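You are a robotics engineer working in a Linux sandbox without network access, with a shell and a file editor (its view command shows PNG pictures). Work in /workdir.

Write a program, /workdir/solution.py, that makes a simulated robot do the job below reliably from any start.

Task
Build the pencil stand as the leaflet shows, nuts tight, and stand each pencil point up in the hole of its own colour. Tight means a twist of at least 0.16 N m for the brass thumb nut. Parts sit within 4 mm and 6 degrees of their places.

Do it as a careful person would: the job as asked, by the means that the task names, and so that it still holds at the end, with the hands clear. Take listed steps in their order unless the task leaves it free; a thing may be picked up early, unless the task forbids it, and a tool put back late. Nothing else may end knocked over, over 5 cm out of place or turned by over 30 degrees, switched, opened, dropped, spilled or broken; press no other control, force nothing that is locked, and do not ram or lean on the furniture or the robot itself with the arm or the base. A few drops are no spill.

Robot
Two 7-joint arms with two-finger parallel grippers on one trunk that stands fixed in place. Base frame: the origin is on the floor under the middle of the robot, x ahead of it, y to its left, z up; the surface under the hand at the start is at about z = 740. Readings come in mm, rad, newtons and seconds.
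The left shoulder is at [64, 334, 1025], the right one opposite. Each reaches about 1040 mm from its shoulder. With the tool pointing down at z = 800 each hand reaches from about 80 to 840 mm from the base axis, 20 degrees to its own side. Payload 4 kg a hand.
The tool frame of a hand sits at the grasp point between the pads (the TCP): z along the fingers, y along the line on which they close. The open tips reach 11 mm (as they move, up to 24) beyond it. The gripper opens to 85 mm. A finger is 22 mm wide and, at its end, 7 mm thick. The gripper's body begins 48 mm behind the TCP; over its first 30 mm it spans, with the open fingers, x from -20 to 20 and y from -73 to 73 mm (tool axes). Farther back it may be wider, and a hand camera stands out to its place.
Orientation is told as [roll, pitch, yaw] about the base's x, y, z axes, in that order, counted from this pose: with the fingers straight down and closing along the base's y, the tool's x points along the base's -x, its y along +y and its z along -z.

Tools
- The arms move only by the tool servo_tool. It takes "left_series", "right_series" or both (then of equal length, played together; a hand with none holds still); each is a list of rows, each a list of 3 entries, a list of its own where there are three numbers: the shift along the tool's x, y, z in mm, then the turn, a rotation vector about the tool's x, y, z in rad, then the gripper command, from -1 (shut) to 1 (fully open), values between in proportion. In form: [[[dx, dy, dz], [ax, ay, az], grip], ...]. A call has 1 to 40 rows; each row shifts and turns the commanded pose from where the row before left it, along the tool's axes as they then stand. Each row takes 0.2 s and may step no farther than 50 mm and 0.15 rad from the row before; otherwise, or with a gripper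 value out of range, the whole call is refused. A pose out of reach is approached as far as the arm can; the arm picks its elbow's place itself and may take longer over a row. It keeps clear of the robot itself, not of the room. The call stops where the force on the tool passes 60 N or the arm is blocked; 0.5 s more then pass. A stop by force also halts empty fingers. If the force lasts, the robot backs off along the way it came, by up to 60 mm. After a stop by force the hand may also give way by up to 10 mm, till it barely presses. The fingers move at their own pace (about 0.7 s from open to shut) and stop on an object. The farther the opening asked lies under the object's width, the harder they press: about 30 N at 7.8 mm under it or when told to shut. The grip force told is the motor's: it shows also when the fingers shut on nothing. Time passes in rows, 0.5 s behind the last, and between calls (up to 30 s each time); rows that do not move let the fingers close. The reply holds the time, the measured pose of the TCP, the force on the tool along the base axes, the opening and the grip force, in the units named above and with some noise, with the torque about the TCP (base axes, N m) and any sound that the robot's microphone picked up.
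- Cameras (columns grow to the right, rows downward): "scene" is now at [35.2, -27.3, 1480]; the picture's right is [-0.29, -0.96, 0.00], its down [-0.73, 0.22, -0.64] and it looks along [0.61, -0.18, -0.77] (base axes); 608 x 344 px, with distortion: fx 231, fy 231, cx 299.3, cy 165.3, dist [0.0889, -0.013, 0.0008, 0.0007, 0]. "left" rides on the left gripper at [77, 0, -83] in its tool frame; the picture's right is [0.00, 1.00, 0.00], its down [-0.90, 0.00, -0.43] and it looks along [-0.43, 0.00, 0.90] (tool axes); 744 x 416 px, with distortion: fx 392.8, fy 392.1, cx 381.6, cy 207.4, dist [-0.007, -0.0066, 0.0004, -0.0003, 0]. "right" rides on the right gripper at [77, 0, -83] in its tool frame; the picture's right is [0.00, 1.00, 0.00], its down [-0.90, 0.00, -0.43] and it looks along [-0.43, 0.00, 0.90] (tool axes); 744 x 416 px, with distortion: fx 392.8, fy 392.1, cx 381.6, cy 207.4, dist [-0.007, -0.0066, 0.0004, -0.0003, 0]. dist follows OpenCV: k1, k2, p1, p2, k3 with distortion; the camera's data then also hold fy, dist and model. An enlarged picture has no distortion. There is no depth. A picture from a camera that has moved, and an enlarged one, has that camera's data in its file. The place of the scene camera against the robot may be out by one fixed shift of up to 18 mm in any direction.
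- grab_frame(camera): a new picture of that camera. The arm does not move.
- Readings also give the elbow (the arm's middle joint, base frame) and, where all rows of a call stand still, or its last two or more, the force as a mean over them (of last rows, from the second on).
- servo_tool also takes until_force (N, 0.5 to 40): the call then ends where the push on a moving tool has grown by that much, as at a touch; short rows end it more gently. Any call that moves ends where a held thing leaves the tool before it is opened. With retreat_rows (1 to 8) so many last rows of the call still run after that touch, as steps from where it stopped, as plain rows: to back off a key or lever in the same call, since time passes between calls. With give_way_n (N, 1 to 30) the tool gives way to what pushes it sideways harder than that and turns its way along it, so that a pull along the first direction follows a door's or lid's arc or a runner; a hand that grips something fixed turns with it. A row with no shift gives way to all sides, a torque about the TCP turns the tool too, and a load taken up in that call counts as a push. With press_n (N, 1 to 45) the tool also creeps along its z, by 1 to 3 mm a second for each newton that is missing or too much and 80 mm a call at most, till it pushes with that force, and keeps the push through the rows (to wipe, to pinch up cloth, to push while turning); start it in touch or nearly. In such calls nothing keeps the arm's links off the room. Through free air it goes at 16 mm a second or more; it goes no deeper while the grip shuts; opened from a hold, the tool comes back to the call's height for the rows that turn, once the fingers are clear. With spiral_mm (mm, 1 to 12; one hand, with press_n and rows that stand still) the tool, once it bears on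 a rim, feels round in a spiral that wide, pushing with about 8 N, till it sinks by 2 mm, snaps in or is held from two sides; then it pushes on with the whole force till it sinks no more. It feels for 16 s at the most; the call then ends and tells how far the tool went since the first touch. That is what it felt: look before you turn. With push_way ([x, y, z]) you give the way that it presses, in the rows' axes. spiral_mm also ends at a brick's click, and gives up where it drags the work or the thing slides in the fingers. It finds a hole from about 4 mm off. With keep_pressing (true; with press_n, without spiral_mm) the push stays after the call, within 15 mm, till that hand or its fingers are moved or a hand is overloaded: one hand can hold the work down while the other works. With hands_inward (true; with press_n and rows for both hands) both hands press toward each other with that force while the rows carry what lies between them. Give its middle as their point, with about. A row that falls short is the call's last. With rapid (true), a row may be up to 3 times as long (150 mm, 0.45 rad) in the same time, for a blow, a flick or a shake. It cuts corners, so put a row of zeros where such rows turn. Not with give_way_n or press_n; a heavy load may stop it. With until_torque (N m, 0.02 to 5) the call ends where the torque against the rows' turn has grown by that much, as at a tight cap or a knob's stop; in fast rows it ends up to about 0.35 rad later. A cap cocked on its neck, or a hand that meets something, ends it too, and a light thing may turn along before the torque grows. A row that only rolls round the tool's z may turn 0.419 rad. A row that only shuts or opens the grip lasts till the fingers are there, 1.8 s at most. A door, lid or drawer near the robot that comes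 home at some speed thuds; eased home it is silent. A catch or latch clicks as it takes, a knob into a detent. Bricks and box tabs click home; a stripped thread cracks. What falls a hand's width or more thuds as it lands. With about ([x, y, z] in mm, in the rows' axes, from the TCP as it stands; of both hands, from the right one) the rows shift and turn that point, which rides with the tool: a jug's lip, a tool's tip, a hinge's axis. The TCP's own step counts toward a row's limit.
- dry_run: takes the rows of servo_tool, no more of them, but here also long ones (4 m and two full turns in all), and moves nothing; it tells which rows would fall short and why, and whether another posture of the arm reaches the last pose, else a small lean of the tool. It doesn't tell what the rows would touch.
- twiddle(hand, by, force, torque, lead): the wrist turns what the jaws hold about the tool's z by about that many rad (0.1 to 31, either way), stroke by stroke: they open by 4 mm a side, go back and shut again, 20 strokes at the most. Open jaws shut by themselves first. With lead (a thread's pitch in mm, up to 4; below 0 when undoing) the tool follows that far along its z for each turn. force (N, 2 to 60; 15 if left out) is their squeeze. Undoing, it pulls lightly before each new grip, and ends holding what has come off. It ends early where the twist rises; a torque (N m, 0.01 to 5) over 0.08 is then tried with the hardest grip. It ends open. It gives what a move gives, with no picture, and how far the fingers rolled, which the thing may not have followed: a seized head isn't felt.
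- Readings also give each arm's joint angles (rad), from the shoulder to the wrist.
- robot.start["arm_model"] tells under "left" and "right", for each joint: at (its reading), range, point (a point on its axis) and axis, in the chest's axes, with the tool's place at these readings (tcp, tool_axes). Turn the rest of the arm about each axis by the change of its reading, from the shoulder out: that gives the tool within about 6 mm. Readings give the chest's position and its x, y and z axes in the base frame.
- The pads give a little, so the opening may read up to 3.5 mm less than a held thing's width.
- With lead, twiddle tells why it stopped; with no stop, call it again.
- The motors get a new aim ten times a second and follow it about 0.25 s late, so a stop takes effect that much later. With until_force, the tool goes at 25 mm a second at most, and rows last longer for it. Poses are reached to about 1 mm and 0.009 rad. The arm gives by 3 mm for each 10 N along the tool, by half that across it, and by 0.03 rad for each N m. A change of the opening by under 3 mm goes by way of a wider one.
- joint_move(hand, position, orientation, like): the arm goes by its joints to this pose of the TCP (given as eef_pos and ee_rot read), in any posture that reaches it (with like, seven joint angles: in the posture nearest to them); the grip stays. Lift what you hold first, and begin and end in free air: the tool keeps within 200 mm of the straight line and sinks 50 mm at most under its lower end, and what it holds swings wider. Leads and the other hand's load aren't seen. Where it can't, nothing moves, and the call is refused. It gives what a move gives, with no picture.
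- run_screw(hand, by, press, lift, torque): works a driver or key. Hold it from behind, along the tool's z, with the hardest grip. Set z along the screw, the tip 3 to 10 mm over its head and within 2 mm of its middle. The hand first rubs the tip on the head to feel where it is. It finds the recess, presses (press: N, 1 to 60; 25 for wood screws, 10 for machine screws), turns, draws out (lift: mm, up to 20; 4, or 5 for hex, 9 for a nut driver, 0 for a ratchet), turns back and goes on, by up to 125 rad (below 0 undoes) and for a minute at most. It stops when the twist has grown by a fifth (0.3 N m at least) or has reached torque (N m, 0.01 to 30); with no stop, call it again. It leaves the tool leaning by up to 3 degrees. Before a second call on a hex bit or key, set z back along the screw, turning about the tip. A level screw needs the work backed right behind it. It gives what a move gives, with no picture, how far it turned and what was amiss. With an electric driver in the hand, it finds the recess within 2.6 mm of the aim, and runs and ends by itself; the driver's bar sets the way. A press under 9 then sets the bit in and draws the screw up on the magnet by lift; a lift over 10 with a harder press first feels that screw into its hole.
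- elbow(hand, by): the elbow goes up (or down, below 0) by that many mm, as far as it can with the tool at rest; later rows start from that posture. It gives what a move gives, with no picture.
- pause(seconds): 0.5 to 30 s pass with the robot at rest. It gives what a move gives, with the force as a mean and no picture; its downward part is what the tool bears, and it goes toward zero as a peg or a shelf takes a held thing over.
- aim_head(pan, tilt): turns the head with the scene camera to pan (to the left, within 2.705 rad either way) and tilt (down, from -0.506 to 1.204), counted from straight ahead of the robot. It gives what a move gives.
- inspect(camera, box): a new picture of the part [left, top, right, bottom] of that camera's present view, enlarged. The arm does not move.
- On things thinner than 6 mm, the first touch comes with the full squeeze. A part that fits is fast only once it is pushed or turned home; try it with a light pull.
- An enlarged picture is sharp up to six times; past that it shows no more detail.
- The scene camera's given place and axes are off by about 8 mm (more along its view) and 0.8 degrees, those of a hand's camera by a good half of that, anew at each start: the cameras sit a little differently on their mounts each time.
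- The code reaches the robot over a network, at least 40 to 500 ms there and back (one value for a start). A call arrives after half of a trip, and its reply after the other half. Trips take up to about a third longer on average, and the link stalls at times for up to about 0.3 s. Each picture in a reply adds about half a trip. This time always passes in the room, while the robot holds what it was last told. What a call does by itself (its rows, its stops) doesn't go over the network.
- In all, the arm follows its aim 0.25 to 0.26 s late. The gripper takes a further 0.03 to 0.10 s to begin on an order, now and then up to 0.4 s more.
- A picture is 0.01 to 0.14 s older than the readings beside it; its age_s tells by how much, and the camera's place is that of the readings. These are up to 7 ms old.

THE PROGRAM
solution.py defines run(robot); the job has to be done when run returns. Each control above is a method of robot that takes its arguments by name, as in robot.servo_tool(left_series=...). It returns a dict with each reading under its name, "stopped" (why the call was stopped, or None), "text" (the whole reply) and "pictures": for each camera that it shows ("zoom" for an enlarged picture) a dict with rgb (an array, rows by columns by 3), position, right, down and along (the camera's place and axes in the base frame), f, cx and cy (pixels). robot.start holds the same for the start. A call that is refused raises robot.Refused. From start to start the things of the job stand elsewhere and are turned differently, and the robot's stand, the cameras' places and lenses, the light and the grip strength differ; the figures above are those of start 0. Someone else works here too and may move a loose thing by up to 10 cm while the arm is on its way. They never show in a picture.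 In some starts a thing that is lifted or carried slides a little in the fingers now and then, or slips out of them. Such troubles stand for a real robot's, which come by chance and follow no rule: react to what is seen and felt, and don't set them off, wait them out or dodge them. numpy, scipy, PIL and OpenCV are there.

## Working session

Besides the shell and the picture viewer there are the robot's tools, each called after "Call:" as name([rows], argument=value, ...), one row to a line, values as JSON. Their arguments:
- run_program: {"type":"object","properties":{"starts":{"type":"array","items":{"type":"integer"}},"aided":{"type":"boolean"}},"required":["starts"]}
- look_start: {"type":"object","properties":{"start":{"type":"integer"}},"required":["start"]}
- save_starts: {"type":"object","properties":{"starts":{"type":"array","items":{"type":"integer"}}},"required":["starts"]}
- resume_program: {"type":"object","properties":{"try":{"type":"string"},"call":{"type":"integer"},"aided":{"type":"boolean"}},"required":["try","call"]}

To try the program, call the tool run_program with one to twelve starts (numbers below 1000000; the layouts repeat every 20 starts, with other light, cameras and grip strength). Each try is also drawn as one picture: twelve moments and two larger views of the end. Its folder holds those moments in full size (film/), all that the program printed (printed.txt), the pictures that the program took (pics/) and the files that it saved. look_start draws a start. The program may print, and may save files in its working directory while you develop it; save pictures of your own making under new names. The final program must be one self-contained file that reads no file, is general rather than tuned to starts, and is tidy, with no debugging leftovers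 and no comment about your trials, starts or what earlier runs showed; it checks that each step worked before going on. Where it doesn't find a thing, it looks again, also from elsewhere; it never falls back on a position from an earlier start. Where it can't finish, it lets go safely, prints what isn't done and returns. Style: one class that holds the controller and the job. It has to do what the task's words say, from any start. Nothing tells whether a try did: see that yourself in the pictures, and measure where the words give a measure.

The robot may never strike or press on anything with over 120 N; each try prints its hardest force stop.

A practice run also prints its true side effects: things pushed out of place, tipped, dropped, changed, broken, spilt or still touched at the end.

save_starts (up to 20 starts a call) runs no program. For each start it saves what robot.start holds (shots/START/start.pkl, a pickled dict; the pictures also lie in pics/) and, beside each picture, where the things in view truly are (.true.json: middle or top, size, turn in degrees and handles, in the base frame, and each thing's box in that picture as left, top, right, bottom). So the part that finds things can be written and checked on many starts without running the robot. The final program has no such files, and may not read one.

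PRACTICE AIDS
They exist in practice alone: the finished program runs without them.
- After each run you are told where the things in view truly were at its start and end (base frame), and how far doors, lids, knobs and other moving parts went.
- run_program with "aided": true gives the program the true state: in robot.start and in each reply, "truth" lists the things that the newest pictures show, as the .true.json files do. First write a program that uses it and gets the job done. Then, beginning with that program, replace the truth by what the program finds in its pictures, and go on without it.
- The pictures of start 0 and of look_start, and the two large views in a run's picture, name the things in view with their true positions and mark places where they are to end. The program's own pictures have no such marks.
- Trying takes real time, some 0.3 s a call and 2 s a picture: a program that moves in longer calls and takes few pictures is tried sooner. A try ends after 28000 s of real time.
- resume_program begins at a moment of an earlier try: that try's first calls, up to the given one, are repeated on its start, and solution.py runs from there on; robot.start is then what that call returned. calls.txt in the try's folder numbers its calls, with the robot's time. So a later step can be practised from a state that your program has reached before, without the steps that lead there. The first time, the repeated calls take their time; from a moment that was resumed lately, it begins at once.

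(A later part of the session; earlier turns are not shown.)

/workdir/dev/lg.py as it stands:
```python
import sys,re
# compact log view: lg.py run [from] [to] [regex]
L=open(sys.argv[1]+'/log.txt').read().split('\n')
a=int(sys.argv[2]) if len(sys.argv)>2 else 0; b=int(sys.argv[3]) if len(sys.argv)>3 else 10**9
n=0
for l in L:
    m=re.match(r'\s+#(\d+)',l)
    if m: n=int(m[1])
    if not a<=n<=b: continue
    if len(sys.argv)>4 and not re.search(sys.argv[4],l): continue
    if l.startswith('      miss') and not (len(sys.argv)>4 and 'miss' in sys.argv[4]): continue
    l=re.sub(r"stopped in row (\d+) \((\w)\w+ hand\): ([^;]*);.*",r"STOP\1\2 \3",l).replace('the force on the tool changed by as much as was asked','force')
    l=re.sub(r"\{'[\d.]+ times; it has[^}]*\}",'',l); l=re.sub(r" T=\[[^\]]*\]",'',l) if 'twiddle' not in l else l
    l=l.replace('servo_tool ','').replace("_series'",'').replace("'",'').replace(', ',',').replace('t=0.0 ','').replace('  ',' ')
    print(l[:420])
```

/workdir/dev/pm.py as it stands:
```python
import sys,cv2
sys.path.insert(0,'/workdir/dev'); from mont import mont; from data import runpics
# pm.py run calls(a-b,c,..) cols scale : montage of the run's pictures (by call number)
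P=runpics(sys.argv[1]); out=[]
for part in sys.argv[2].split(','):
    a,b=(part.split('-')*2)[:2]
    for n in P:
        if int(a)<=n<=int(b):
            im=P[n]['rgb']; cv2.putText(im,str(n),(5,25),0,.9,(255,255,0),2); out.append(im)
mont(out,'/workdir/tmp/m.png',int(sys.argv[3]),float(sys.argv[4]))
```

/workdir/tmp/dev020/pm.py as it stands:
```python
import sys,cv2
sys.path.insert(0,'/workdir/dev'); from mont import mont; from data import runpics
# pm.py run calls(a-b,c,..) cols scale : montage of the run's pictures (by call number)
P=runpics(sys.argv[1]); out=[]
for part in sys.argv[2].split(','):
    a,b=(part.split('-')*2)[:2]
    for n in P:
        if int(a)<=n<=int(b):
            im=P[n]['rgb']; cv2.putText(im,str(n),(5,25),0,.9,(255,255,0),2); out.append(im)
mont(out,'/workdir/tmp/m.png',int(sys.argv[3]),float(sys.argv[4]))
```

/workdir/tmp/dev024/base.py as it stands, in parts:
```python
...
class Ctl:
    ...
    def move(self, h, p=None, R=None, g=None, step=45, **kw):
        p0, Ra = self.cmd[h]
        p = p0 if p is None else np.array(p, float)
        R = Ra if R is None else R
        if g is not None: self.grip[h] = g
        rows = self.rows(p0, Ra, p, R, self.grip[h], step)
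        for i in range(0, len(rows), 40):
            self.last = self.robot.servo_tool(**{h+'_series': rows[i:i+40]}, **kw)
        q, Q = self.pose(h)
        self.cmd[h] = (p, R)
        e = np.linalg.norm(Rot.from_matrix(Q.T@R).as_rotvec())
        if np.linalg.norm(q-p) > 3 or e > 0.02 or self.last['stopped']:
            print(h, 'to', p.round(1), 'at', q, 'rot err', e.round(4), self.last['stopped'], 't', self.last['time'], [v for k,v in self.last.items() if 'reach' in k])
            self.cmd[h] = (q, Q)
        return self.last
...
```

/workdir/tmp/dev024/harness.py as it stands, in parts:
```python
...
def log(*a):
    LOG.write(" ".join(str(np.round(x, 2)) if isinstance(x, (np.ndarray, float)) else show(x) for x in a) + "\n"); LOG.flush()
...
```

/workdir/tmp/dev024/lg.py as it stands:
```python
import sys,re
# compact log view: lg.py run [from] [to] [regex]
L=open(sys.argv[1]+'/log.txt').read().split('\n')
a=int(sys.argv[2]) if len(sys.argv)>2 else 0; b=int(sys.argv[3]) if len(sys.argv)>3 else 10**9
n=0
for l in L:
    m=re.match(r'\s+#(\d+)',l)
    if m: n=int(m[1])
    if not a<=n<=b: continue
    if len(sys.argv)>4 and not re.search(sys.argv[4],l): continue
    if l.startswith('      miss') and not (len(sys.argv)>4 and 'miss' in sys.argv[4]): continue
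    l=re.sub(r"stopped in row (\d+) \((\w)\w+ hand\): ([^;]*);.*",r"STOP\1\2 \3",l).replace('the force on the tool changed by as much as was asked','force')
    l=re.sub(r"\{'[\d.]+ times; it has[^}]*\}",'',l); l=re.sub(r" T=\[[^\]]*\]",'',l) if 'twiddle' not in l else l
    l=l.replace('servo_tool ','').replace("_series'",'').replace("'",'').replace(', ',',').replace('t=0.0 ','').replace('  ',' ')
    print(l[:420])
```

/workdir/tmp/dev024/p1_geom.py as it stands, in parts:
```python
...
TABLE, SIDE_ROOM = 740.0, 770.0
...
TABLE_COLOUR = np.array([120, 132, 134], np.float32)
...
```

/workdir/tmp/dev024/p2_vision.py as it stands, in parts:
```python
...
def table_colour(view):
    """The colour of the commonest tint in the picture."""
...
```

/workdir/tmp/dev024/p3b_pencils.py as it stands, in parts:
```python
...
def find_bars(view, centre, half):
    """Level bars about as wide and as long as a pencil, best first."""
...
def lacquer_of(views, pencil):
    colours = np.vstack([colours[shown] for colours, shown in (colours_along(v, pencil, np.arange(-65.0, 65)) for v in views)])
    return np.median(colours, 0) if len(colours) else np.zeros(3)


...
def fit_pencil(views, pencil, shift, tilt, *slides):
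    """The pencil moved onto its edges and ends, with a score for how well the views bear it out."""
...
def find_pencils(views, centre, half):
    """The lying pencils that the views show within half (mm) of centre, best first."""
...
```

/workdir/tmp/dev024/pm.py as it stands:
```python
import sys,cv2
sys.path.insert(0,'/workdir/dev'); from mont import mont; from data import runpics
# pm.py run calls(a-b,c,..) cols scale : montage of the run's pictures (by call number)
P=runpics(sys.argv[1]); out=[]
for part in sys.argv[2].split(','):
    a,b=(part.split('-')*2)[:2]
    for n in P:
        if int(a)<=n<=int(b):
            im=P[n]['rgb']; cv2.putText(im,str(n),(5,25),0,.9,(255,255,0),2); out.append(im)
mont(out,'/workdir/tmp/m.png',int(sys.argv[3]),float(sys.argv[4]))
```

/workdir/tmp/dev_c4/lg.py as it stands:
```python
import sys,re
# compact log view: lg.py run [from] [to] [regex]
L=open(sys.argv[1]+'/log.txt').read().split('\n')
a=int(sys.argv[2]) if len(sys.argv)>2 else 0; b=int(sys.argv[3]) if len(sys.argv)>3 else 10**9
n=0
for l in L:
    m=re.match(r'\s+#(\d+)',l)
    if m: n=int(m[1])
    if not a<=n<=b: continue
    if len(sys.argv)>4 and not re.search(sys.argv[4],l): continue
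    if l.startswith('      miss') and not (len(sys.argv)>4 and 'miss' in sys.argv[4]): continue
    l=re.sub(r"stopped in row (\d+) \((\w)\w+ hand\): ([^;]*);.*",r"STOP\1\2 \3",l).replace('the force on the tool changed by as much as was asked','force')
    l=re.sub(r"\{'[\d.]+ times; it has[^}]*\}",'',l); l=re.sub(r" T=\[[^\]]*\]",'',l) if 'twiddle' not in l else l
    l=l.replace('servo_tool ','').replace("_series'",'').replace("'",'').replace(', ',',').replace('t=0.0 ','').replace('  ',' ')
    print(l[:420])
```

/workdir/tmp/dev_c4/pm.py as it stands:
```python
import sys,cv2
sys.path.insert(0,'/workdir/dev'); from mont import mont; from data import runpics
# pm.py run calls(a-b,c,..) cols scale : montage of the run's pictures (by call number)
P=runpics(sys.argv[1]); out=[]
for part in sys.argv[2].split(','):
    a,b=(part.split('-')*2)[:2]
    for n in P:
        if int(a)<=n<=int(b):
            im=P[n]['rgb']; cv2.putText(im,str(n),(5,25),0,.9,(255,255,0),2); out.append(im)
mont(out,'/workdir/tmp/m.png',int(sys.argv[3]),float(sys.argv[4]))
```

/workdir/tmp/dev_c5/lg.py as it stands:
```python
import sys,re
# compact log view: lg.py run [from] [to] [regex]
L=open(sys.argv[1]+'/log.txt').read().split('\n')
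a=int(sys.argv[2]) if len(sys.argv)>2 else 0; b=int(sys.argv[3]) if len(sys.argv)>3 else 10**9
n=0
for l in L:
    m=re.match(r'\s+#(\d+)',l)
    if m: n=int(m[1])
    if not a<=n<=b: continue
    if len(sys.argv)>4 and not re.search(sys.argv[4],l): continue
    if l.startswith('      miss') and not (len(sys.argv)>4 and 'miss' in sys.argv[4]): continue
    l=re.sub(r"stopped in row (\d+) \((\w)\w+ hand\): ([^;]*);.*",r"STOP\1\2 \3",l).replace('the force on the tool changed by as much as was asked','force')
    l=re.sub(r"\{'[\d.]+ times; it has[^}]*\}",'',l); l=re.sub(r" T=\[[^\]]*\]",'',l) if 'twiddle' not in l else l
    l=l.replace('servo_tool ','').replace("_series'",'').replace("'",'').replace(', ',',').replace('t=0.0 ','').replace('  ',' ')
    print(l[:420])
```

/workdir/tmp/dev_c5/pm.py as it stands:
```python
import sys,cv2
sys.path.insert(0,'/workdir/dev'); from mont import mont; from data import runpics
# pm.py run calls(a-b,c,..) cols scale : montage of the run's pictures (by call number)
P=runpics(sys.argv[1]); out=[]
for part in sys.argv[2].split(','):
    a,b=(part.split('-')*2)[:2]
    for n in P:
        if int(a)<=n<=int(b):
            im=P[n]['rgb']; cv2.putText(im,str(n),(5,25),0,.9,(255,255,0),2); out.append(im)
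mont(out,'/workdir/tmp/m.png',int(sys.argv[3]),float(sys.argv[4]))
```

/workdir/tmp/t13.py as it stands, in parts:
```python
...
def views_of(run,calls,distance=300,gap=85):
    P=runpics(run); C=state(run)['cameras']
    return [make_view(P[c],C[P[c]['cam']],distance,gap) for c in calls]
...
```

View /workdir/runs/024_start71/film.png

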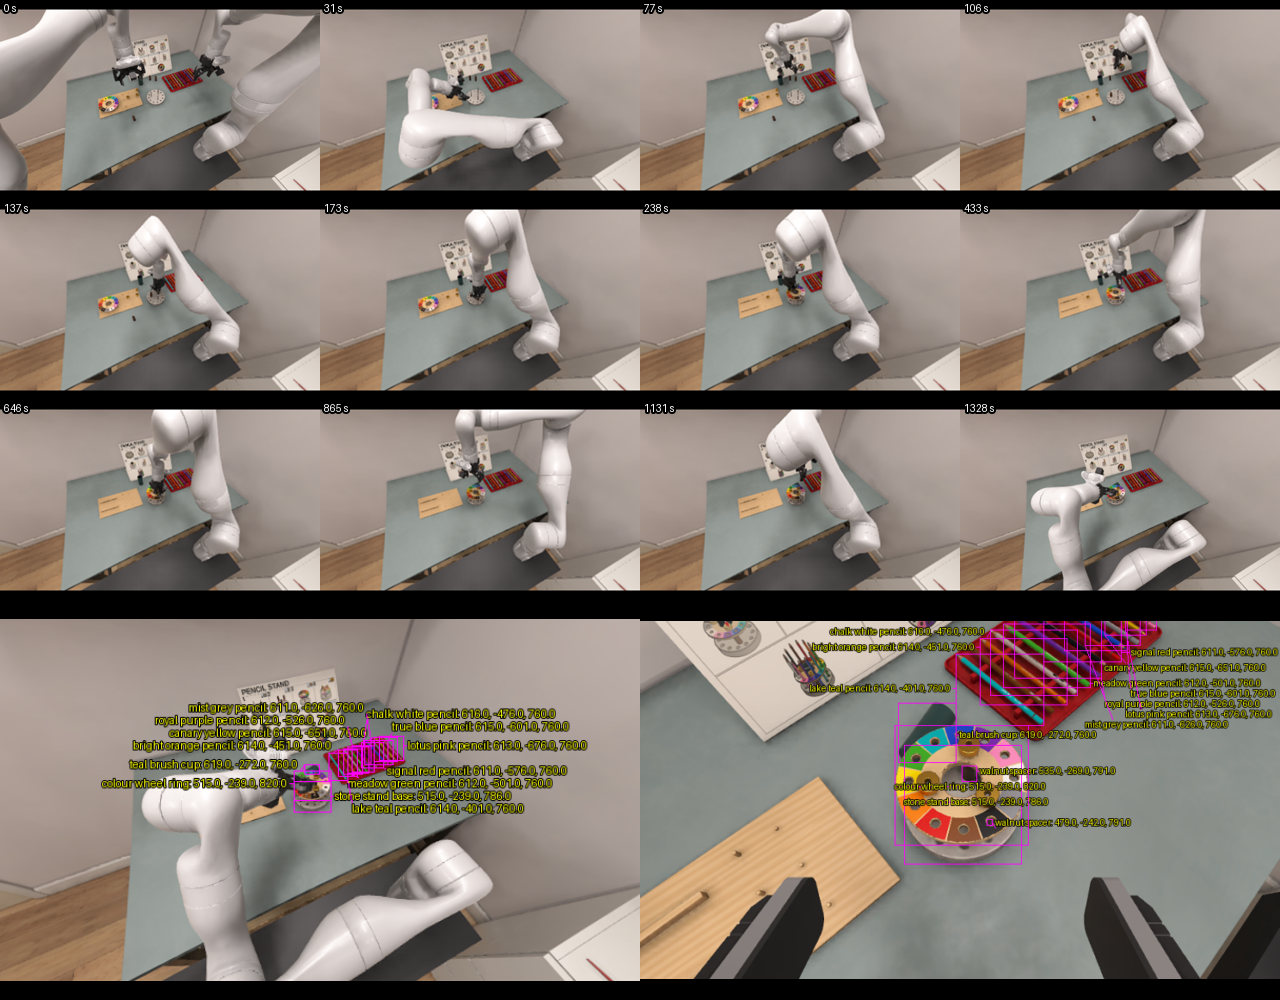

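```bash
cd /workdir && python3 dev/lg.py runs/024_start71 200 222 '^[<>!A-Z\[]' | cut -c1-260 | head -24; echo; grep -n "^> attempt\|^! attempt" runs/024_start70/log.txt | cut -c1-120 | tail -32
```

```text
> take_stock [[view,view,view,view,view,view]] 
< find_parts [<cup [ 618.1 -278.3 784.1] [ 0.051 0.115 -0.992] 0.14>]
[<cup [ 618.1 -278.3 784.1] [ 0.051 0.115 -0.992] 0.14>]
> fit [cup,0] 
> examine [<cup [ 618.1 -278.3 784.1] [ 0.051 0.115 -0.992] 0.14>] 
< find_parts [<cup [ 618.4 -273.  761.2] [-0.319 0.948 -0.  ] 0.6>]
EXAMINED <cup [ 618.2 -273.  761.5] [-0.322 0.947 0.009] 0.6> 0.72 741.07 [0.90,0.69,0.94]
> gripping [<cup [ 618.2 -273.  760.7] [-0.322 0.947 0.009] 0.6>,[<cup [ 514.1 -239.  808.8] [0. 0. 1.] 0>]] 
> set_aside [<cup [ 618.2 -273.  760.7] [-0.322 0.947 0.009] 0.6>] 
> gripping [<cup [ 618.2 -273.  760.7] [-0.322 0.947 0.009] 0.6>,[<cup [410.  60. 782.5] [0. 0. 1.] 0>]] 
> gripping [<cup [ 618.2 -273.  760.7] [-0.322 0.947 0.009] 0.6>,[<cup [410. 60. 761.] [ 0.5  -0.866 -0.  ] 0>,<cup [410. 60. 761.] [ 0.766 -0.643 -0.  ] 0>,<cup [410. 60. 761.] [ 0.94 -0.342 -0.  ] 0>]] 
> gripping [<cup [ 618.2 -273.  760.7] [-0.322 0.947 0.009] 0.6>,[<cup [410.  60. 782.5] [-0. -0. -1.] 0>]] 
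! set_aside the cup cannot be gripped where it is
! fit the cup cannot be gripped where it is
! attempt the cup cannot be gripped where it is
> attempt [cup,0,2] 
> put_down [] 
> find_stand [] 

1013:> attempt [nut, 1, 3] 
1181:> attempt [nut, 2, 0] 
1184:! attempt no nut is to be seen
1185:> attempt [nut, 2, 1] 
1426:! attempt the nut slipped out of the right hand
1427:> attempt [nut, 2, 2] 
1536:> attempt [cup, 0, 0] 
1589:> attempt [pencil, 0, 0] 
1695:> attempt [pencil, 1, 0] 
1802:> attempt [pencil, 2, 0] 
1903:> attempt [pencil, 3, 0] 
1986:> attempt [pencil, 4, 0] 
2063:> attempt [pencil, 5, 0] 
2150:> attempt [pencil, 6, 0] 
2249:> attempt [pencil, 7, 0] 
2340:> attempt [pencil, 8, 0] 
2484:> attempt [pencil, 9, 0] 
2708:! attempt the grey pencil did not go into its pocket
2709:> attempt [pencil, 9, 1] 
2849:! attempt the grey pencil is not to be seen
2850:> attempt [pencil, 9, 2] 
2978:! attempt the grey pencil is not to be seen
2979:> attempt [pencil, 9, 3] 
3105:! attempt the grey pencil is not to be seen
3106:> attempt [pencil, 9, 4] 
3232:! attempt the grey pencil is not to be seen
3233:> attempt [pencil, 9, 5] 
3363:! attempt the grey pencil is not to be seen
3364:> attempt [pencil, 9, 6] 
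3490:! attempt the grey pencil is not to be seen
3491:> attempt [pencil, 9, 7] 
3619:! attempt the grey pencil is not to be seen
```

View /workdir/runs/024_start70/film.png

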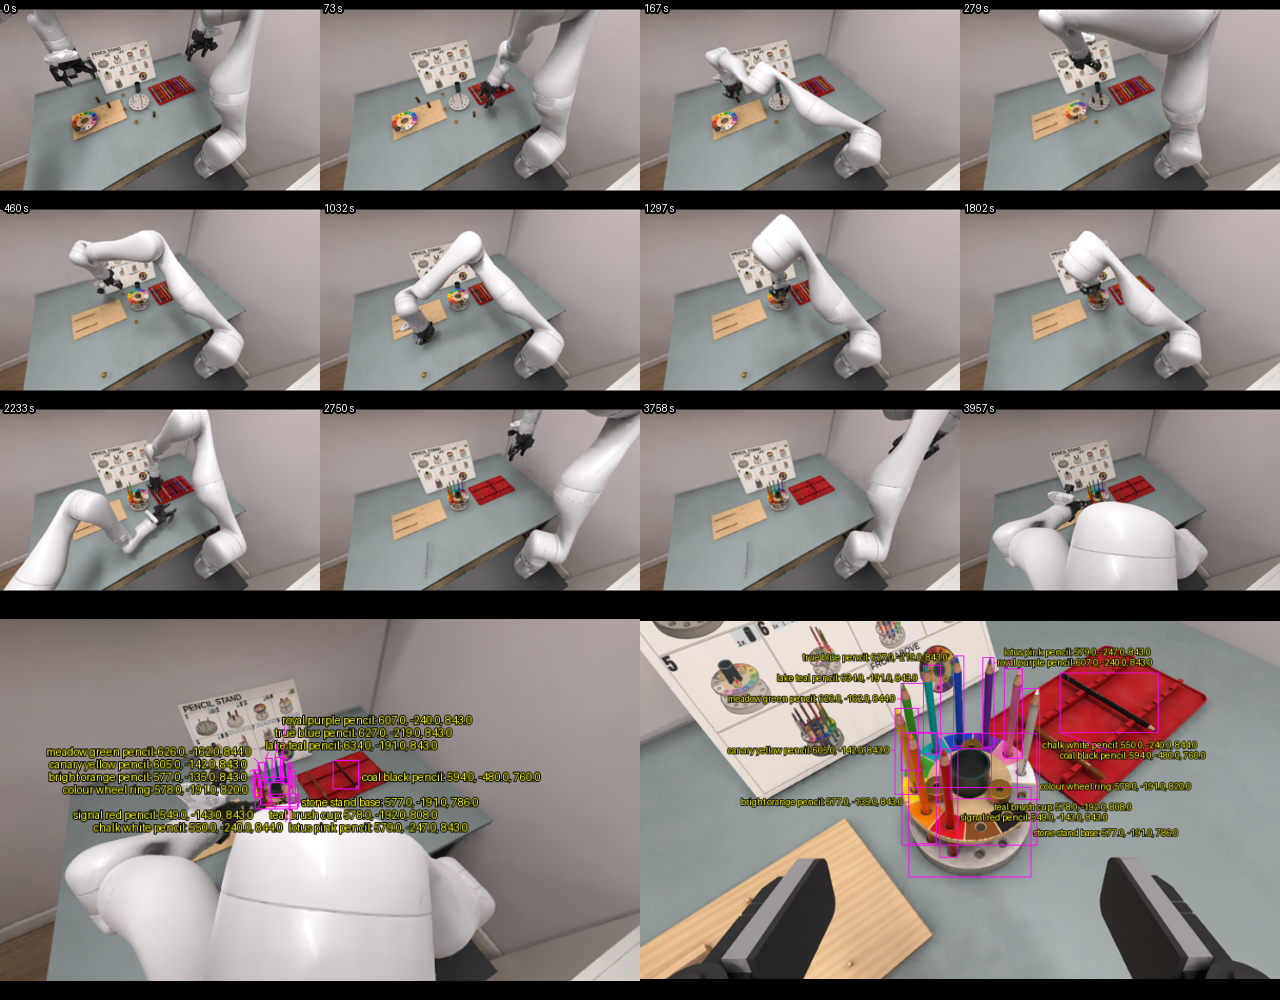

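```bash
cd /workdir && sed -n 2484,2740p runs/024_start70/log.txt | grep -v "^      miss" | sed -e "s/stopped in row \([0-9]*\) ([a-z]* hand): \([^;]*\);.*/STOP\1 \2/" -e "s/the force on the tool changed by as much as was asked/force/" -e "s/ T=\[[^]]*\]//" -e "s/ j=\[[^]]*\]//g" -e "s/servo_tool //" -e "s/{'[0-9.]* times.*//" | grep -v "right_series': 1}\|inspect" | cut -c1-170 | head -150
```

```text
> attempt [pencil, 9, 0] 
> locate [9, False, [ 546.6 -240.8  986.4], 0] 
< locate <greypencil [ 594.  -554.8  760. ] [1.    0.025 0.   ] 0.79>
> stand [9, <greypencil [ 594.  -554.8  760. ] [1.    0.025 0.   ] 0.79>] 
> pencil_grip [<greypencil [ 594.  -554.8  760. ] [1.    0.025 0.   ] 0.79>] 
< pencil_grip [[ 603.97 -554.58  777.16], R(z=[ 0.  0. -1.],x=[1.   0.02 0.  ]), 14]
> pick [<greypencil [ 594.  -554.8  760. ] [1.    0.025 0.   ] 0.79>, [ 603.97 -554.58  777.16], R(z=[ 0.  0. -1.],x=[1.   0.02 0.  ]), 14, <greypencil [ 594.  -554.8  76
  #1010 t=2537.8 {'right_series': 12} right p=[604.5, -554.8, 810.8] F=[-0.1, 0.4, -0.6] w=14.4 ff=0.1 
SEEN <greypencil [ 593.2 -556.8  760. ] [1.    0.025 0.   ] 0.79> 0.97 [-0.81 -1.96  0.  ] 0.030361177 [<greypencil [ 592.2 -556.8  760. ] [1.    0.025 0.   ] 0.79>, 0.53
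  #1013 t=2541.2 {'until_force': 6, 'right_series': 6} right p=[605.3, -555.1, 777.9] F=[0.4, -0.3, -0.7] w=14.4 ff=0.1 
HELD <greypencil [-11.3   0.   18.3] [ 1.     0.002 -0.002] 0.79>
> turn_upright [] 
  #1016 t=2547.0 {'right_series': 8, 'left_series': 8} left p=[382.3, -326.4, 851.2] F=[0.6, -0.8, -0.1] w=44.2 ff=0.0 right p=[456.8, -425.2, 870.1] F=[-0.8, -0.2, 0.1] 
  #1017 t=2548.2 {'left_series': 2} left p=[400.1, -390.5, 850.4] F=[-0.3, 0.1, -0.5] w=44.2 ff=0.2 
> hand_over [right, left, [ 408.53 -422.33  851.88], 144.72] 
  #1018 t=2550.4 {'until_force': 4, 'left_series': 7} left p=[409.3, -422.1, 850.1] F=[-1.2, -0.1, 0.1] w=44.2 ff=0.1 
  #1019 t=2551.7 {'left_series': 1} left p=[409.4, -421.8, 850.6] F=[0.5, 0.2, 2.3] w=7.7 ff=25.8 
HANDED <greypencil [35.2  1.1 15.1] [1.    0.001 0.002] 0.79>
  #1021 t=2554.9 {'right_series': 4} right p=[455.5, -425.5, 1011.5] F=[0.5, -0.4, 0.3] w=44.5 ff=0.0 
  #1022 t=2556.9 {'left_series': 5} left p=[409.7, -422.1, 850.5] F=[0.9, 0.6, -0.8] w=7.7 ff=25.6 
> hand_over [left, right, [ 412.14 -438.1   957.83], 95] 
  #1024 t=2560.8 {'until_force': 4, 'right_series': 10} right p=[411.5, -436.5, 958.1] F=[-0.1, 0.9, 0.2] w=44.5 ff=0.1 
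HANDED <greypencil [ 0.2  1.1 72.7] [ 0.005  0.008 -1.   ] 0.79>
  #1026 t=2564.7 {'left_series': 1} left p=[409.1, -421.6, 850.3] F=[-0.9, -0.2, 0.2] w=44.7 ff=0.1 
  #1027 t=2566.3 {'left_series': 3} left p=[383.6, -328.7, 848.7] F=[1.0, -0.6, 0.2] w=44.7 ff=0.0 
> gauge [] 
  #1028 t=2567.7 {'right_series': 3} right p=[409.2, -435.1, 979.5] F=[-0.1, 0.7, -0.7] w=7.4 ff=25.9 
GAUGE 0.98 [ 0.72  0.   -0.27] [ 0.66  0.   -0.27]
> carry_round [9] 
  #1030 t=2572.2 {'right_series': 14} right p=[530.0, -224.9, 999.5] F=[0.7, -0.2, -0.2] w=7.4 ff=25.3 
< carry_round R(z=[ 0. -0. -1.],x=[ 0.51 -0.86  0.01])
STAND 0.59 [-0.34  0.46  0.    0.05]
> sink [9, R(z=[ 0. -0. -1.],x=[ 0.51 -0.86  0.01])] 
ABOVE [1.12 0.83 5.58]
  #1035 t=2577.3 {'until_force': 4, 'right_series': 23} right p=[528.6, -219.2, 985.9] F=[-0.3, 0.2, -0.1] w=7.4 ff=25.8 {'stopped': "STOP5 force
SUNK [-1.02  1.57  0.88]
ABOVE [0.52 0.63 5.88]
  #1037 t=2580.2 {'until_force': 4, 'right_series': 23} right p=[528.1, -221.0, 986.1] F=[-0.8, -0.5, 0.5] w=7.4 ff=26.2 {'stopped': "STOP5 force
SUNK [0.24 0.26 1.08]
ABOVE [0.62 0.7  5.67]
  #1041 t=2584.9 {'until_force': 4, 'right_series': 23} right p=[529.2, -222.1, 985.9] F=[0.2, -0.5, 1.3] w=7.4 ff=25.5 {'stopped': "STOP5 force
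SUNK [0.42 0.7  0.87]
ABOVE [-0.61 -0.32  5.79]
  #1043 t=2587.8 {'until_force': 4, 'right_series': 23} right p=[528.7, -219.5, 986.0] F=[0.1, 0.1, 0.3] w=7.4 ff=25.7 {'stopped': "STOP5 force
SUNK [-0.21 -0.22  0.99]
ABOVE [0.32 1.16 6.48]
  #1045 t=2590.7 {'until_force': 4, 'right_series': 23} right p=[526.6, -222.8, 986.0] F=[-0.8, -0.9, 0.4] w=7.4 ff=25.8 {'stopped': "STOP5 force
SUNK [-0.15 -0.5   0.98]
ABOVE [-0.51 -0.46  6.08]
  #1047 t=2593.5 {'until_force': 4, 'right_series': 23} right p=[530.9, -219.7, 985.9] F=[0.0, -0.5, 1.2] w=7.4 ff=25.6 {'stopped': "STOP5 force
SUNK [ 0.59 -0.66  0.88]
  #1048 t=2594.7 {'right_series': 2} right p=[529.6, -219.8, 1016.3] F=[0.3, -0.7, -1.3] w=7.4 ff=25.4 
< sink False
> gauge [] 
  #1049 t=2597.6 {'right_series': 10} right p=[411.2, -434.9, 978.3] F=[-1.4, -0.8, -0.3] w=7.4 ff=25.5 
GAUGE 1.0 [  0.85   0.   -12.95] [  0.5    0.   -12.96]
> carry_round [9] 
  #1051 t=2602.1 {'right_series': 14} right p=[525.2, -222.0, 982.4] F=[-2.0, -2.0, 1.4] w=8.3 ff=25.9 
< carry_round R(z=[ 0. -0. -1.],x=[ 0.52 -0.86  0.  ])
STAND 0.55 [ 0.    0.48  0.   -0.04]
> sink [9, R(z=[ 0. -0. -1.],x=[ 0.52 -0.86  0.  ])] 
ABOVE [0.79 0.37 6.93]
  #1056 t=2609.4 {'until_force': 4, 'right_series': 23} right p=[528.1, -219.5, 928.3] F=[-3.1, -1.2, 0.1] w=9.3 ff=25.7 {'stopped': "STOP11 force
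SUNK [ -0.72   1.32 -43.77]
ABOVE [  3.1    0.74 -37.16]
  #1060 t=2614.8 {'until_force': 4, 'right_series': 15} right p=[529.8, -221.6, 916.8] F=[-2.2, -1.1, 0.6] w=9.3 ff=25.6 {'stopped': "STOP7 force
SUNK [  0.94  -1.84 -55.27]
ABOVE [  0.82   0.56 -49.97]
  #1062 t=2617.2 {'until_force': 4, 'right_series': 13} right p=[529.3, -221.0, 919.5] F=[-1.8, -1.9, -1.0] w=8.7 ff=25.8 {'stopped': "STOP3 force
SUNK [  0.38  -0.03 -52.57]
ABOVE [  1.85   1.35 -45.85]
  #1066 t=2622.1 {'until_force': 4, 'right_series': 13} right p=[527.5, -218.5, 916.1] F=[-1.7, -1.5, 1.0] w=8.4 ff=25.7 {'stopped': "STOP5 force
SUNK [ -0.46   0.05 -55.96]
ABOVE [  0.71  -0.23 -49.67]
  #1068 t=2624.5 {'until_force': 4, 'right_series': 13} right p=[526.4, -221.4, 917.3] F=[0.3, -1.0, 0.8] w=8.1 ff=26.3 {'stopped': "STOP3 force
SUNK [  0.29  -0.15 -54.77]
ABOVE [ -0.01   0.04 -49.47]
  #1070 t=2627.2 {'until_force': 4, 'right_series': 13} right p=[531.1, -219.7, 916.5] F=[-2.1, -1.8, -0.1] w=8.4 ff=25.4 {'stopped': "STOP4 force
SUNK [  0.03  -0.06 -55.57]
  #1071 t=2629.2 {'right_series': 6} right p=[529.6, -218.8, 999.9] F=[0.2, -0.2, -0.2] w=7.9 ff=25.9 
< sink False
> gauge [] 
  #1072 t=2632.2 {'right_series': 10} right p=[409.3, -433.9, 966.6] F=[-1.2, -0.1, -0.3] w=7.9 ff=25.6 
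GAUGE 0.73 [-1.04  0.    1.6 ] [1.01 0.   1.62]
> carry_round [9] 
  #1074 t=2636.7 {'right_series': 14} right p=[531.8, -220.2, 984.3] F=[0.7, -0.6, 0.7] w=7.9 ff=25.4 
< carry_round R(z=[ 0. -0. -1.],x=[ 0.51 -0.86  0.  ])
STAND 0.61 [ 0.24 -0.18  0.   -0.01]
> sink [9, R(z=[ 0. -0. -1.],x=[ 0.51 -0.86  0.  ])] 
ABOVE [-0.32  0.22  7.13]
  #1077 t=2642.4 {'until_force': 4, 'right_series': 23} right p=[526.0, -220.3, 918.9] F=[-0.6, -0.1, 0.9] w=7.9 ff=25.7 {'stopped': "STOP13 force
SUNK [ -2.47   0.01 -53.17]
ABOVE [ -0.35   0.48 -48.27]
  #1079 t=2644.7 {'until_force': 4, 'right_series': 13} right p=[527.7, -220.2, 918.6] F=[-0.8, 0.7, 0.6] w=7.9 ff=25.8 {'stopped': "STOP3 force
SUNK [ -0.9    0.03 -53.47]
ABOVE [  0.77  -0.73 -46.78]
  #1081 t=2647.3 {'until_force': 4, 'right_series': 13} right p=[529.8, -222.3, 918.6] F=[-1.1, -0.9, -1.4] w=7.9 ff=25.6 {'stopped': "STOP4 force
SUNK [  1.24  -0.12 -53.47]
ABOVE [  0.38   0.64 -46.96]
  #1083 t=2650.0 {'until_force': 4, 'right_series': 13} right p=[528.5, -218.3, 918.1] F=[-0.7, -0.1, 0.5] w=7.9 ff=25.8 {'stopped': "STOP4 force
SUNK [  0.2    0.01 -53.96]
ABOVE [  0.07   0.84 -47.77]
  #1085 t=2652.4 {'until_force': 4, 'right_series': 13} right p=[528.3, -221.1, 918.6] F=[0.0, 0.0, 0.9] w=7.9 ff=25.8 {'stopped': "STOP3 force
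SUNK [  1.34   0.46 -53.47]
ABOVE [ -0.69   0.17 -47.77]
  #1087 t=2655.1 {'until_force': 4, 'right_series': 13} right p=[529.7, -220.3, 918.2] F=[-0.7, -0.1, 0.9] w=7.9 ff=26.0 {'stopped': "STOP3 force
SUNK [ -0.99  -0.64 -53.87]
  #1088 t=2657.1 {'right_series': 6} right p=[530.1, -218.5, 1001.8] F=[0.7, 0.3, -0.4] w=7.9 ff=25.5 
< sink False
! stand the grey pencil did not go into its pocket
! attempt the grey pencil did not go into its pocket
> attempt [pencil, 9, 1] 
> put_down [] 
> swing_to [left, [ 500.  550. 1060.], R(z=[ 0.09 -0.02 -1.  ],x=[ 0.98 -0.17  0.09]), [-0.40, 0.45, 0, 1.30, 0, 1.30, 0]] 
  #1089 t=2660.4 {'left_series': 9} left p=[372.1, -277.2, 1103.0] F=[0.4, 0.4, -0.5] w=44.7 ff=0.1 
  #1090 t=2669.9 joint_move {'hand': 'left', 'position': [500.0, 550.0, 1060.0], 'orientation': [0.0, 0.0872664625997166, 2.9670597283903604], 'like': [-0.4, 0.45, 0, 1.3
> set_down [[<pencil [350.  80. 750.] [1. 0. 0.] 0>, <pencil [350.   80.  798.4] [0.876 0.    0.482] 0>, <pencil [350.  80. 750.] [0.866 0.5   0.   ] 0>, <pencil [350.   
  #1091 t=2673.9 {'right_series': 15} right p=[395.5, 53.9, 865.4] F=[0.4, -0.2, 0.7] w=7.9 ff=26.2 
  #1092 t=2678.3 {'until_force': 3, 'right_series': 18} right p=[393.8, 52.8, 816.4] F=[-0.5, -0.5, 0.5] w=7.5 ff=25.9 
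  #1094 t=2680.9 {'right_series': 3} right p=[416.1, 38.6, 830.0] F=[-0.5, -0.3, -0.6] w=15.9 ff=0.1 
< set_down <pencil [350.   80.  798.4] [ 0.759 -0.438  0.482] 0>
  #1095 t=2685.8 {'right_series': 19} right p=[497.3, -547.5, 1060.2] F=[0.0, 0.0, -0.4] w=15.9 ff=0.0 
> locate [9, True, [ 530.1 -218.5 1001.8], 0] 
  #1096 t=2686.8 {'left_series': 1} left p=[500.4, 551.2, 1059.3] F=[0.1, -1.0, -0.1] w=44.7 ff=0.0 
  #1097 t=2689.1 {'right_series': 6} right p=[493.4, -593.4, 1081.8] F=[0.0, -0.1, 0.4] w=85.3 ff=0.0 
  #1099 t=2693.1 {'right_series': 7} right p=[567.5, -317.2, 1076.1] F=[-0.3, -0.8, 0.0] w=85.3 ff=0.1 
  #1101 t=2697.9 {'right_series': 11} right p=[505.7, -548.4, 975.1] F=[-0.3, -0.6, 0.1] w=85.3 ff=0.1 
  #1103 t=2701.6 {'right_series': 8} right p=[529.2, -368.5, 971.4] F=[0.2, -0.4, -0.5] w=85.3 ff=0.1 
```

```bash
cd /workdir && python3 dev/pm.py runs/024_start70 1029,1031,1050,1052,1073,1075 2 0.95
```

```text
(no output)
```

View /workdir/tmp/m.png

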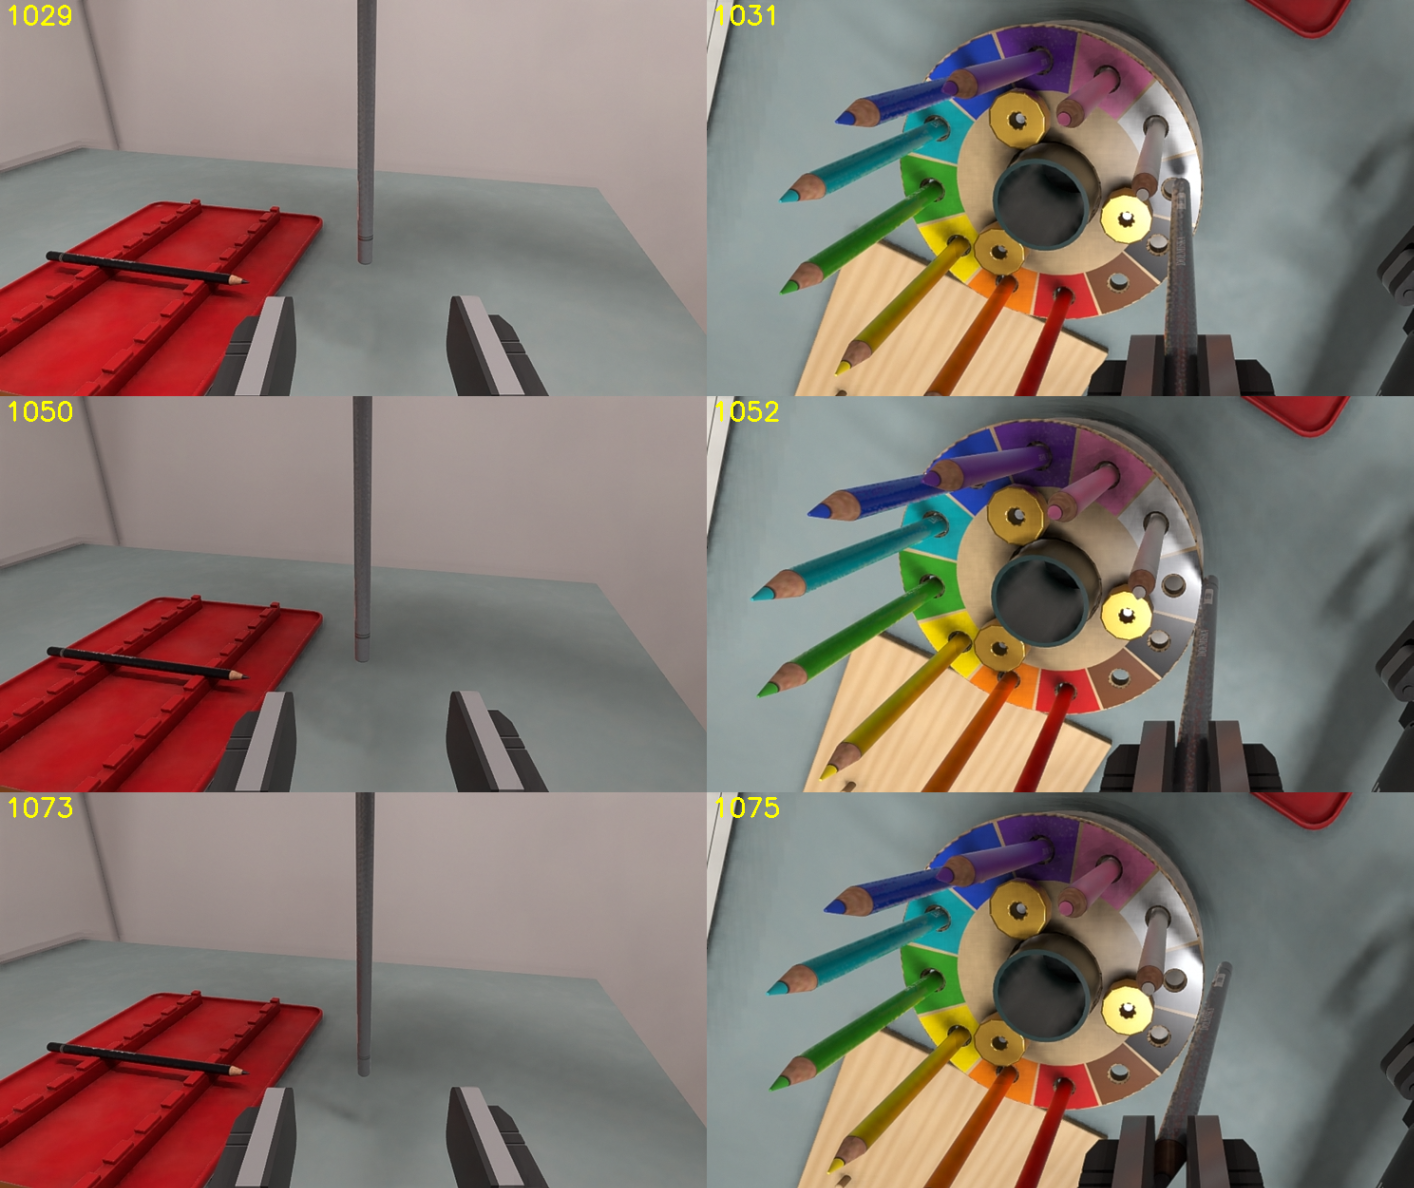

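```bash
cd /workdir && cat > tmp/t53.py <<'EOF'
import re,glob,sys,numpy as np
from collections import Counter
C=Counter(); G=[]
for f in sorted(glob.glob(sys.argv[1]+'/log.txt')):
    out=[];cur=None
    for l in open(f):
        if l.startswith('> sink'): cur=[]; k=int(l.split('[')[1].split(',')[0])
        if l.startswith('SUNK'): cur.append(float(l.strip().strip(']').split()[-1]))
        if l.startswith('< sink'): out.append('%d:%s'%(k,''.join('r' if z>-10 else 'b' if z>-62 else '.' for z in cur))); C[len(cur)]+=1
        if l.startswith('GAUGE'):
            v=[float(x) for x in re.findall(r'-?\d+\.?\d*',l)]; G.append(v)
            if v[0]<0.85 or np.hypot(v[1],v[3])>1.8: out.append('G(%.2f %.1f %.1f)'%(v[0],v[1],v[3]))
    print(f[5:16],*out)
print(C); G=np.array(G); print(np.median(G,0),np.percentile(np.abs(G[:,[1,3]]),90,0))
EOF
python3 tmp/t53.py 'runs/024_*'; python3 tmp/t53.py 'runs/020_*'
```

```text
024_start60 0:. 1:rbb. 2:. 3:. 4:r. 5:. 6:. 7:. G(0.68 -0.2 -1.5) 8:. 9:r. 10:. 11:r.
024_start61 G(1.00 -0.3 -2.9) 0:. G(1.00 -0.1 -2.1) 1:. 2:. 3:. 4:. 5:. 6:. G(1.00 0.0 -1.8) 7:r. G(0.78 -0.3 -1.7) 8:. 9:. 10:. G(1.00 -0.5 -2.5) 11:b.
024_start62 G(1.00 -0.6 -2.4) 0:. 1:. 2:r. 3:rb. 4:. 5:. 6:. 7:. G(0.72 0.3 -1.1) 8:rr. 9:b. G(1.00 -0.2 2.2) 10:. 11:r.
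024_start63 G(1.00 0.1 -2.7) 0:. 1:. G(1.00 -0.0 -1.9) 2:. 3:. 4:b. 5:. 6:. 7:. 8:r. 9:rrr. 10:r. 11:.
024_start64 G(1.00 1.0 -2.5) 0:. 1:rrr. G(1.00 0.4 -2.9) 2:r. 3:rrr. 4:. G(1.00 1.1 -2.5) 5:r. 6:r. 7:rrr. G(0.84 1.5 0.5) 8:rrr. 9:rrr. 10:r. 11:.
024_start65 0:rrr. 1:rrrrrr 1:bbb. G(1.00 0.9 -2.9) 2:b. 3:rrr. 4:. G(1.00 1.3 -2.4) 5:rr. 6:. 7:rbb. 8:rrr. 9:. G(1.00 0.2 -2.2) 10:. 11:.
024_start66 0:. 1:. 2:rr. 3:. 4:r. 5:. G(1.00 -0.0 -2.1) 6:. 7:. G(0.74 0.4 -1.0) 8:. 9:. 10:b. 11:.
024_start67 0:. 1:r. 2:r. 3:. 4:. 5:. 6:. 7:. 8:r. 9:. 10:. 11:.
024_start68 0:r. 1:r. 2:. 3:. 4:. 5:rrr. 6:rrrr. 7:.. G(0.73 0.5 -0.1) 8:. 9:. G(1.00 -0.9 2.4) 10:. 11:rrrrrr 11:rrrr.
024_start69 0:r. 1:. 2:. 3:. 4:r. 5:. 6:r. 7:. G(0.84 0.2 -1.2) 8:. 9:. G(1.00 -0.1 2.9) 10:. 11:.
024_start70 0:r. 1:rrrrr. G(1.00 0.9 -3.5) 2:rrr. 3:r. 4:. G(1.00 0.8 -3.2) 5:r. 6:rrr. 7:rrr. 8:..b... G(0.82 -1.5 3.8) 8:. 9:rrrrrr G(1.00 0.8 -12.9) 9:bbbbbb G(0.73 -1.0 1.6) 9:bbbbbb
024_start71
Counter({1: 76, 2: 30, 4: 16, 6: 7, 3: 4, 5: 2})
[ 1.    0.05  0.   -0.62  0.08  0.   -0.62] [0.97  2.406]
020_start41 0:r. 1:r. 2:. 3:. 4:rrr. G(0.96 1.7 -3.2) 5:. 6:. 7:rrr. 8:r. G(1.00 1.0 -13.4) 9:rb. 10:. 11:r.
020_start42
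020_start45
020_start46 G(1.00 -0.7 -1.8) 0:rr. 1:rb. G(1.00 -0.8 2.1) 2:. G(1.00 -0.7 -2.0) 3:. G(1.00 -1.0 -2.3) 4:. G(0.97 -1.4 2.3) 5:. G(1.00 -1.1 -2.0) 6:. G(1.00 -0.8 -2.3) 7:. G(0.51 -1.1 -2.3) 8:. 9:. G(1.00 -1.0 2.9) 10:. G(1.00 -1.2 -1.7) 11:b.
020_start49
020_start50 G(1.00 1.4 -1.3) 0:r. 1:. G(1.00 1.0 -1.6) 2:. 3:rrr. 4:r. 5:. 6:. 7:rrrrr. 8:. 9:rbb. G(1.00 1.0 -1.6) 10:. 11:.
020_start51 0:. 1:. 2:. 3:. 4:r. 5:rrrrrr 5:bbb. 6:b. 7:. G(0.71 0.1 -1.7) 8:. 9:rrrrr. 10:rrrrrr 10:. 11:rr.
020_start52 0:. 1:. 2:rrr. 3:. 4:bbbbbb 4:bbb. 5:bbb. 6:. 7:. G(0.78 0.8 -1.7) 8:. 9:r. 10:rrr. 11:r.
020_start53
020_start54
020_start55 G(1.00 -1.6 -1.1) 0:rrr. 1:r. 2:. 3:. 4:. 5:r. 6:r. 7:r. G(0.74 0.1 -0.6) 8:rrrrrr G(0.78 -0.9 -0.2) 8:b. 9:. 10:. 11:rrr.
020_start57 0:. 1:.
Counter({1: 41, 2: 16, 4: 11, 6: 6, 3: 4})
[ 1.    0.18  0.   -0.49  0.1   0.   -0.49] [1.33  2.051]
```

```bash
cd /workdir && cat tmp/t13.py | head -20; cat dev/data.py; python3 dev/lg.py runs/024_start70 1104 1165 'PATCH|TRAY|CLOSE|inspect' | cut -c1-330 | grep -B2 -A1 "PATCH\|CLOSE" | grep -v "^--" | sed 's/inspect.*//' | tr '\n' ' ' | fold -w 4000 | head -c 5000
```

```text
import sys,time; sys.path.insert(0,'dev'); sys.path.insert(0,'tmp')
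from lib import *
from t7 import true_pencils
def views_of(run,calls,distance=300,gap=85):
    P=runpics(run); C=state(run)['cameras']
    return [make_view(P[c],C[P[c]['cam']],distance,gap) for c in calls]
def scans(run):
    L=open(run+'/log.txt').read().split('> scan')[1:]
    return [[int(x) for x in re.findall(r'#(\d+) t=\S+ inspect',l.split('< scan')[0])] for l in L if '< scan' in l]
if __name__=='__main__':
  for n in (14,):
    run='runs/017_start%d'%n; V=views_of(run,scans(run)[0]); P=true_pencils(n); c=np.mean([p.at for p in P.values()],0)
    for v in V:
        t=time.time(); B=find_bars(v,c,(130,190)); print(time.time()-t, table_colour(v)*v.camera.gain)
        for b in B:
            k=min(P,key=lambda k:distance_to(P[k],b.at)); d=b.at-P[k].at
            print(k,round(b.score,2),round(d@P[k].axis),round(d@np.cross(UP,P[k].axis),1),round(abs(b.axis@P[k].axis),3),lacquer_of([v],b).round(),round(fit_ends([v],altered(b,lacquer=lacquer_of([v],b)),35)[1],2))
import pickle,glob,json,re,numpy as np
def survey(n):
    d=[g for g in glob.glob('/workdir/runs/0*_start%d/shots.pkl'%n) if g.split('/')[-2][:3] in('009','010','011')][0]
    return pickle.load(open(d,'rb'))
def truths():
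    T={}
    for l in open('/workdir/tmp/truths.txt'):
        if l.startswith('=='): n=int(l.split()[2]); T[n]=[]
        else:
            m=re.match(r'\s+([a-z ]+) (\[.*?\]) (\[.*?\]) (\S+) (\S+)',l)
            if m: T[n].append((m[1],np.array(eval(m[2])),float(m[4]),m[5]))
    return T
def start(n): return pickle.load(open('/workdir/shots/%d/start.pkl'%n,'rb'))
import cv2
def runpics(run):
    """call number -> picture dict (with cam)"""
    L=[(int(m[1]),m[2]) for m in re.finditer(r"#(\d+) t=\S+ inspect \{'camera': '(\w+)'",open(run+'/log.txt').read())]
    fs=sorted(glob.glob(run+'/pics/*_zoom.json'),key=lambda f:int(f.split('/')[-1].split('_')[0]))
    fs=fs[len(fs)-len(L):] if len(fs)>len(L) else fs
    class Lazy(dict):
        def __missing__(s,k):
            if k=='rgb': return cv2.imread(s['file'])[...,::-1].copy()
            raise KeyError(k)
    return {n:Lazy(json.load(open(f)),cam=c,file=f[:-4]+'png') for (n,c),f in zip(L,fs)}
def state(run): return pickle.load(open(run+'/state.pkl','rb'))
def oldviews(n,tag,make_view,distance=300):
    C=pickle.load(open('/workdir/tmp/calib.pkl','rb'))[n][0]
    for c in C.values(): c.bias=np.zeros(3)
    return [make_view(s,C[s['cam']],distance) for s in survey(n) if s['tag']==tag]
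 #1106   #1108  PATCH [ 550. -180. 740.] []  #1110   #1112  PATCH [ 550. -400. 740.] []  #1114   #1119   #1121  PATCH [ 720. -180. 740.] []  #1123   #1125  PATCH [ 350. -400. 740.] []  #1127   #1129  PATCH [550. 40. 740.] []  #1131   #1133  PATCH [ 720. -400. 740.] []  #1135   #1137  PATCH [350. 40. 740.] []  #1139   #1141  PATCH [720. 40. 740.] []  #1143   #1145  PATCH [ 550. -610. 740.] []  #1147   #1149  PATCH [ 350. -610. 740.] []  #1151   #1153  PATCH [ 720. -610. 740.] []  #1155   #1157  PATCH [550. 250. 740.] []  #1159   #1162   #1164  PATCH [720. 250. 740.] [] 
```

```bash
cd /workdir && python3 dev/pm.py runs/024_start70 1135,1137 2 1; cat > tmp/t54.py <<'EOF'
from t13 import *
V=views_of('runs/024_start70',[1135,1137],440)
for v in V:
    v.image *= np.clip(TABLE_COLOUR.mean() / (table_colour(v) * v.camera.gain).mean(), 0.75, 1.3)
c=np.array([350,40,740.])
for v in V:
    B=find_bars(v,np.r_[c[:2],TABLE+12],200)
    for b in B[:5]:
        f=fit_pencil([v],b,(4,4,.01),.04,35)
        print(b.at.round(),b.axis.round(2),round(b.score,2),lacquer_of([v],b).round(),'|',f.at.round(),round(f.score,2))
print([(p.at.round(),p.score) for p in find_pencils(V,c,200)])
EOF
cd tmp && cd .. && PYTHONPATH=tmp python3 tmp/t54.py
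```

```text
Traceback (most recent call last):
  File "/workdir/tmp/t54.py", line 1, in <module>
    from t13 import *
  File "/workdir/tmp/t13.py", line 2, in <module>
    from lib import *
  File "/workdir/dev/lib.py", line 2, in <module>
    exec(''.join(open(f).read() for f in sorted(glob.glob('/workdir/dev/p[1-4]*_*.py'))))
    ~~~~^^^^^^^^^^^^^^^^^^^^^^^^^^^^^^^^^^^^^^^^^^^^^^^^^^^^^^^^^^^^^^^^^^^^^^^^^^^^^^^^^
  File "<string>", line 7, in <module>
ModuleNotFoundError: No module named 'cv2'
```

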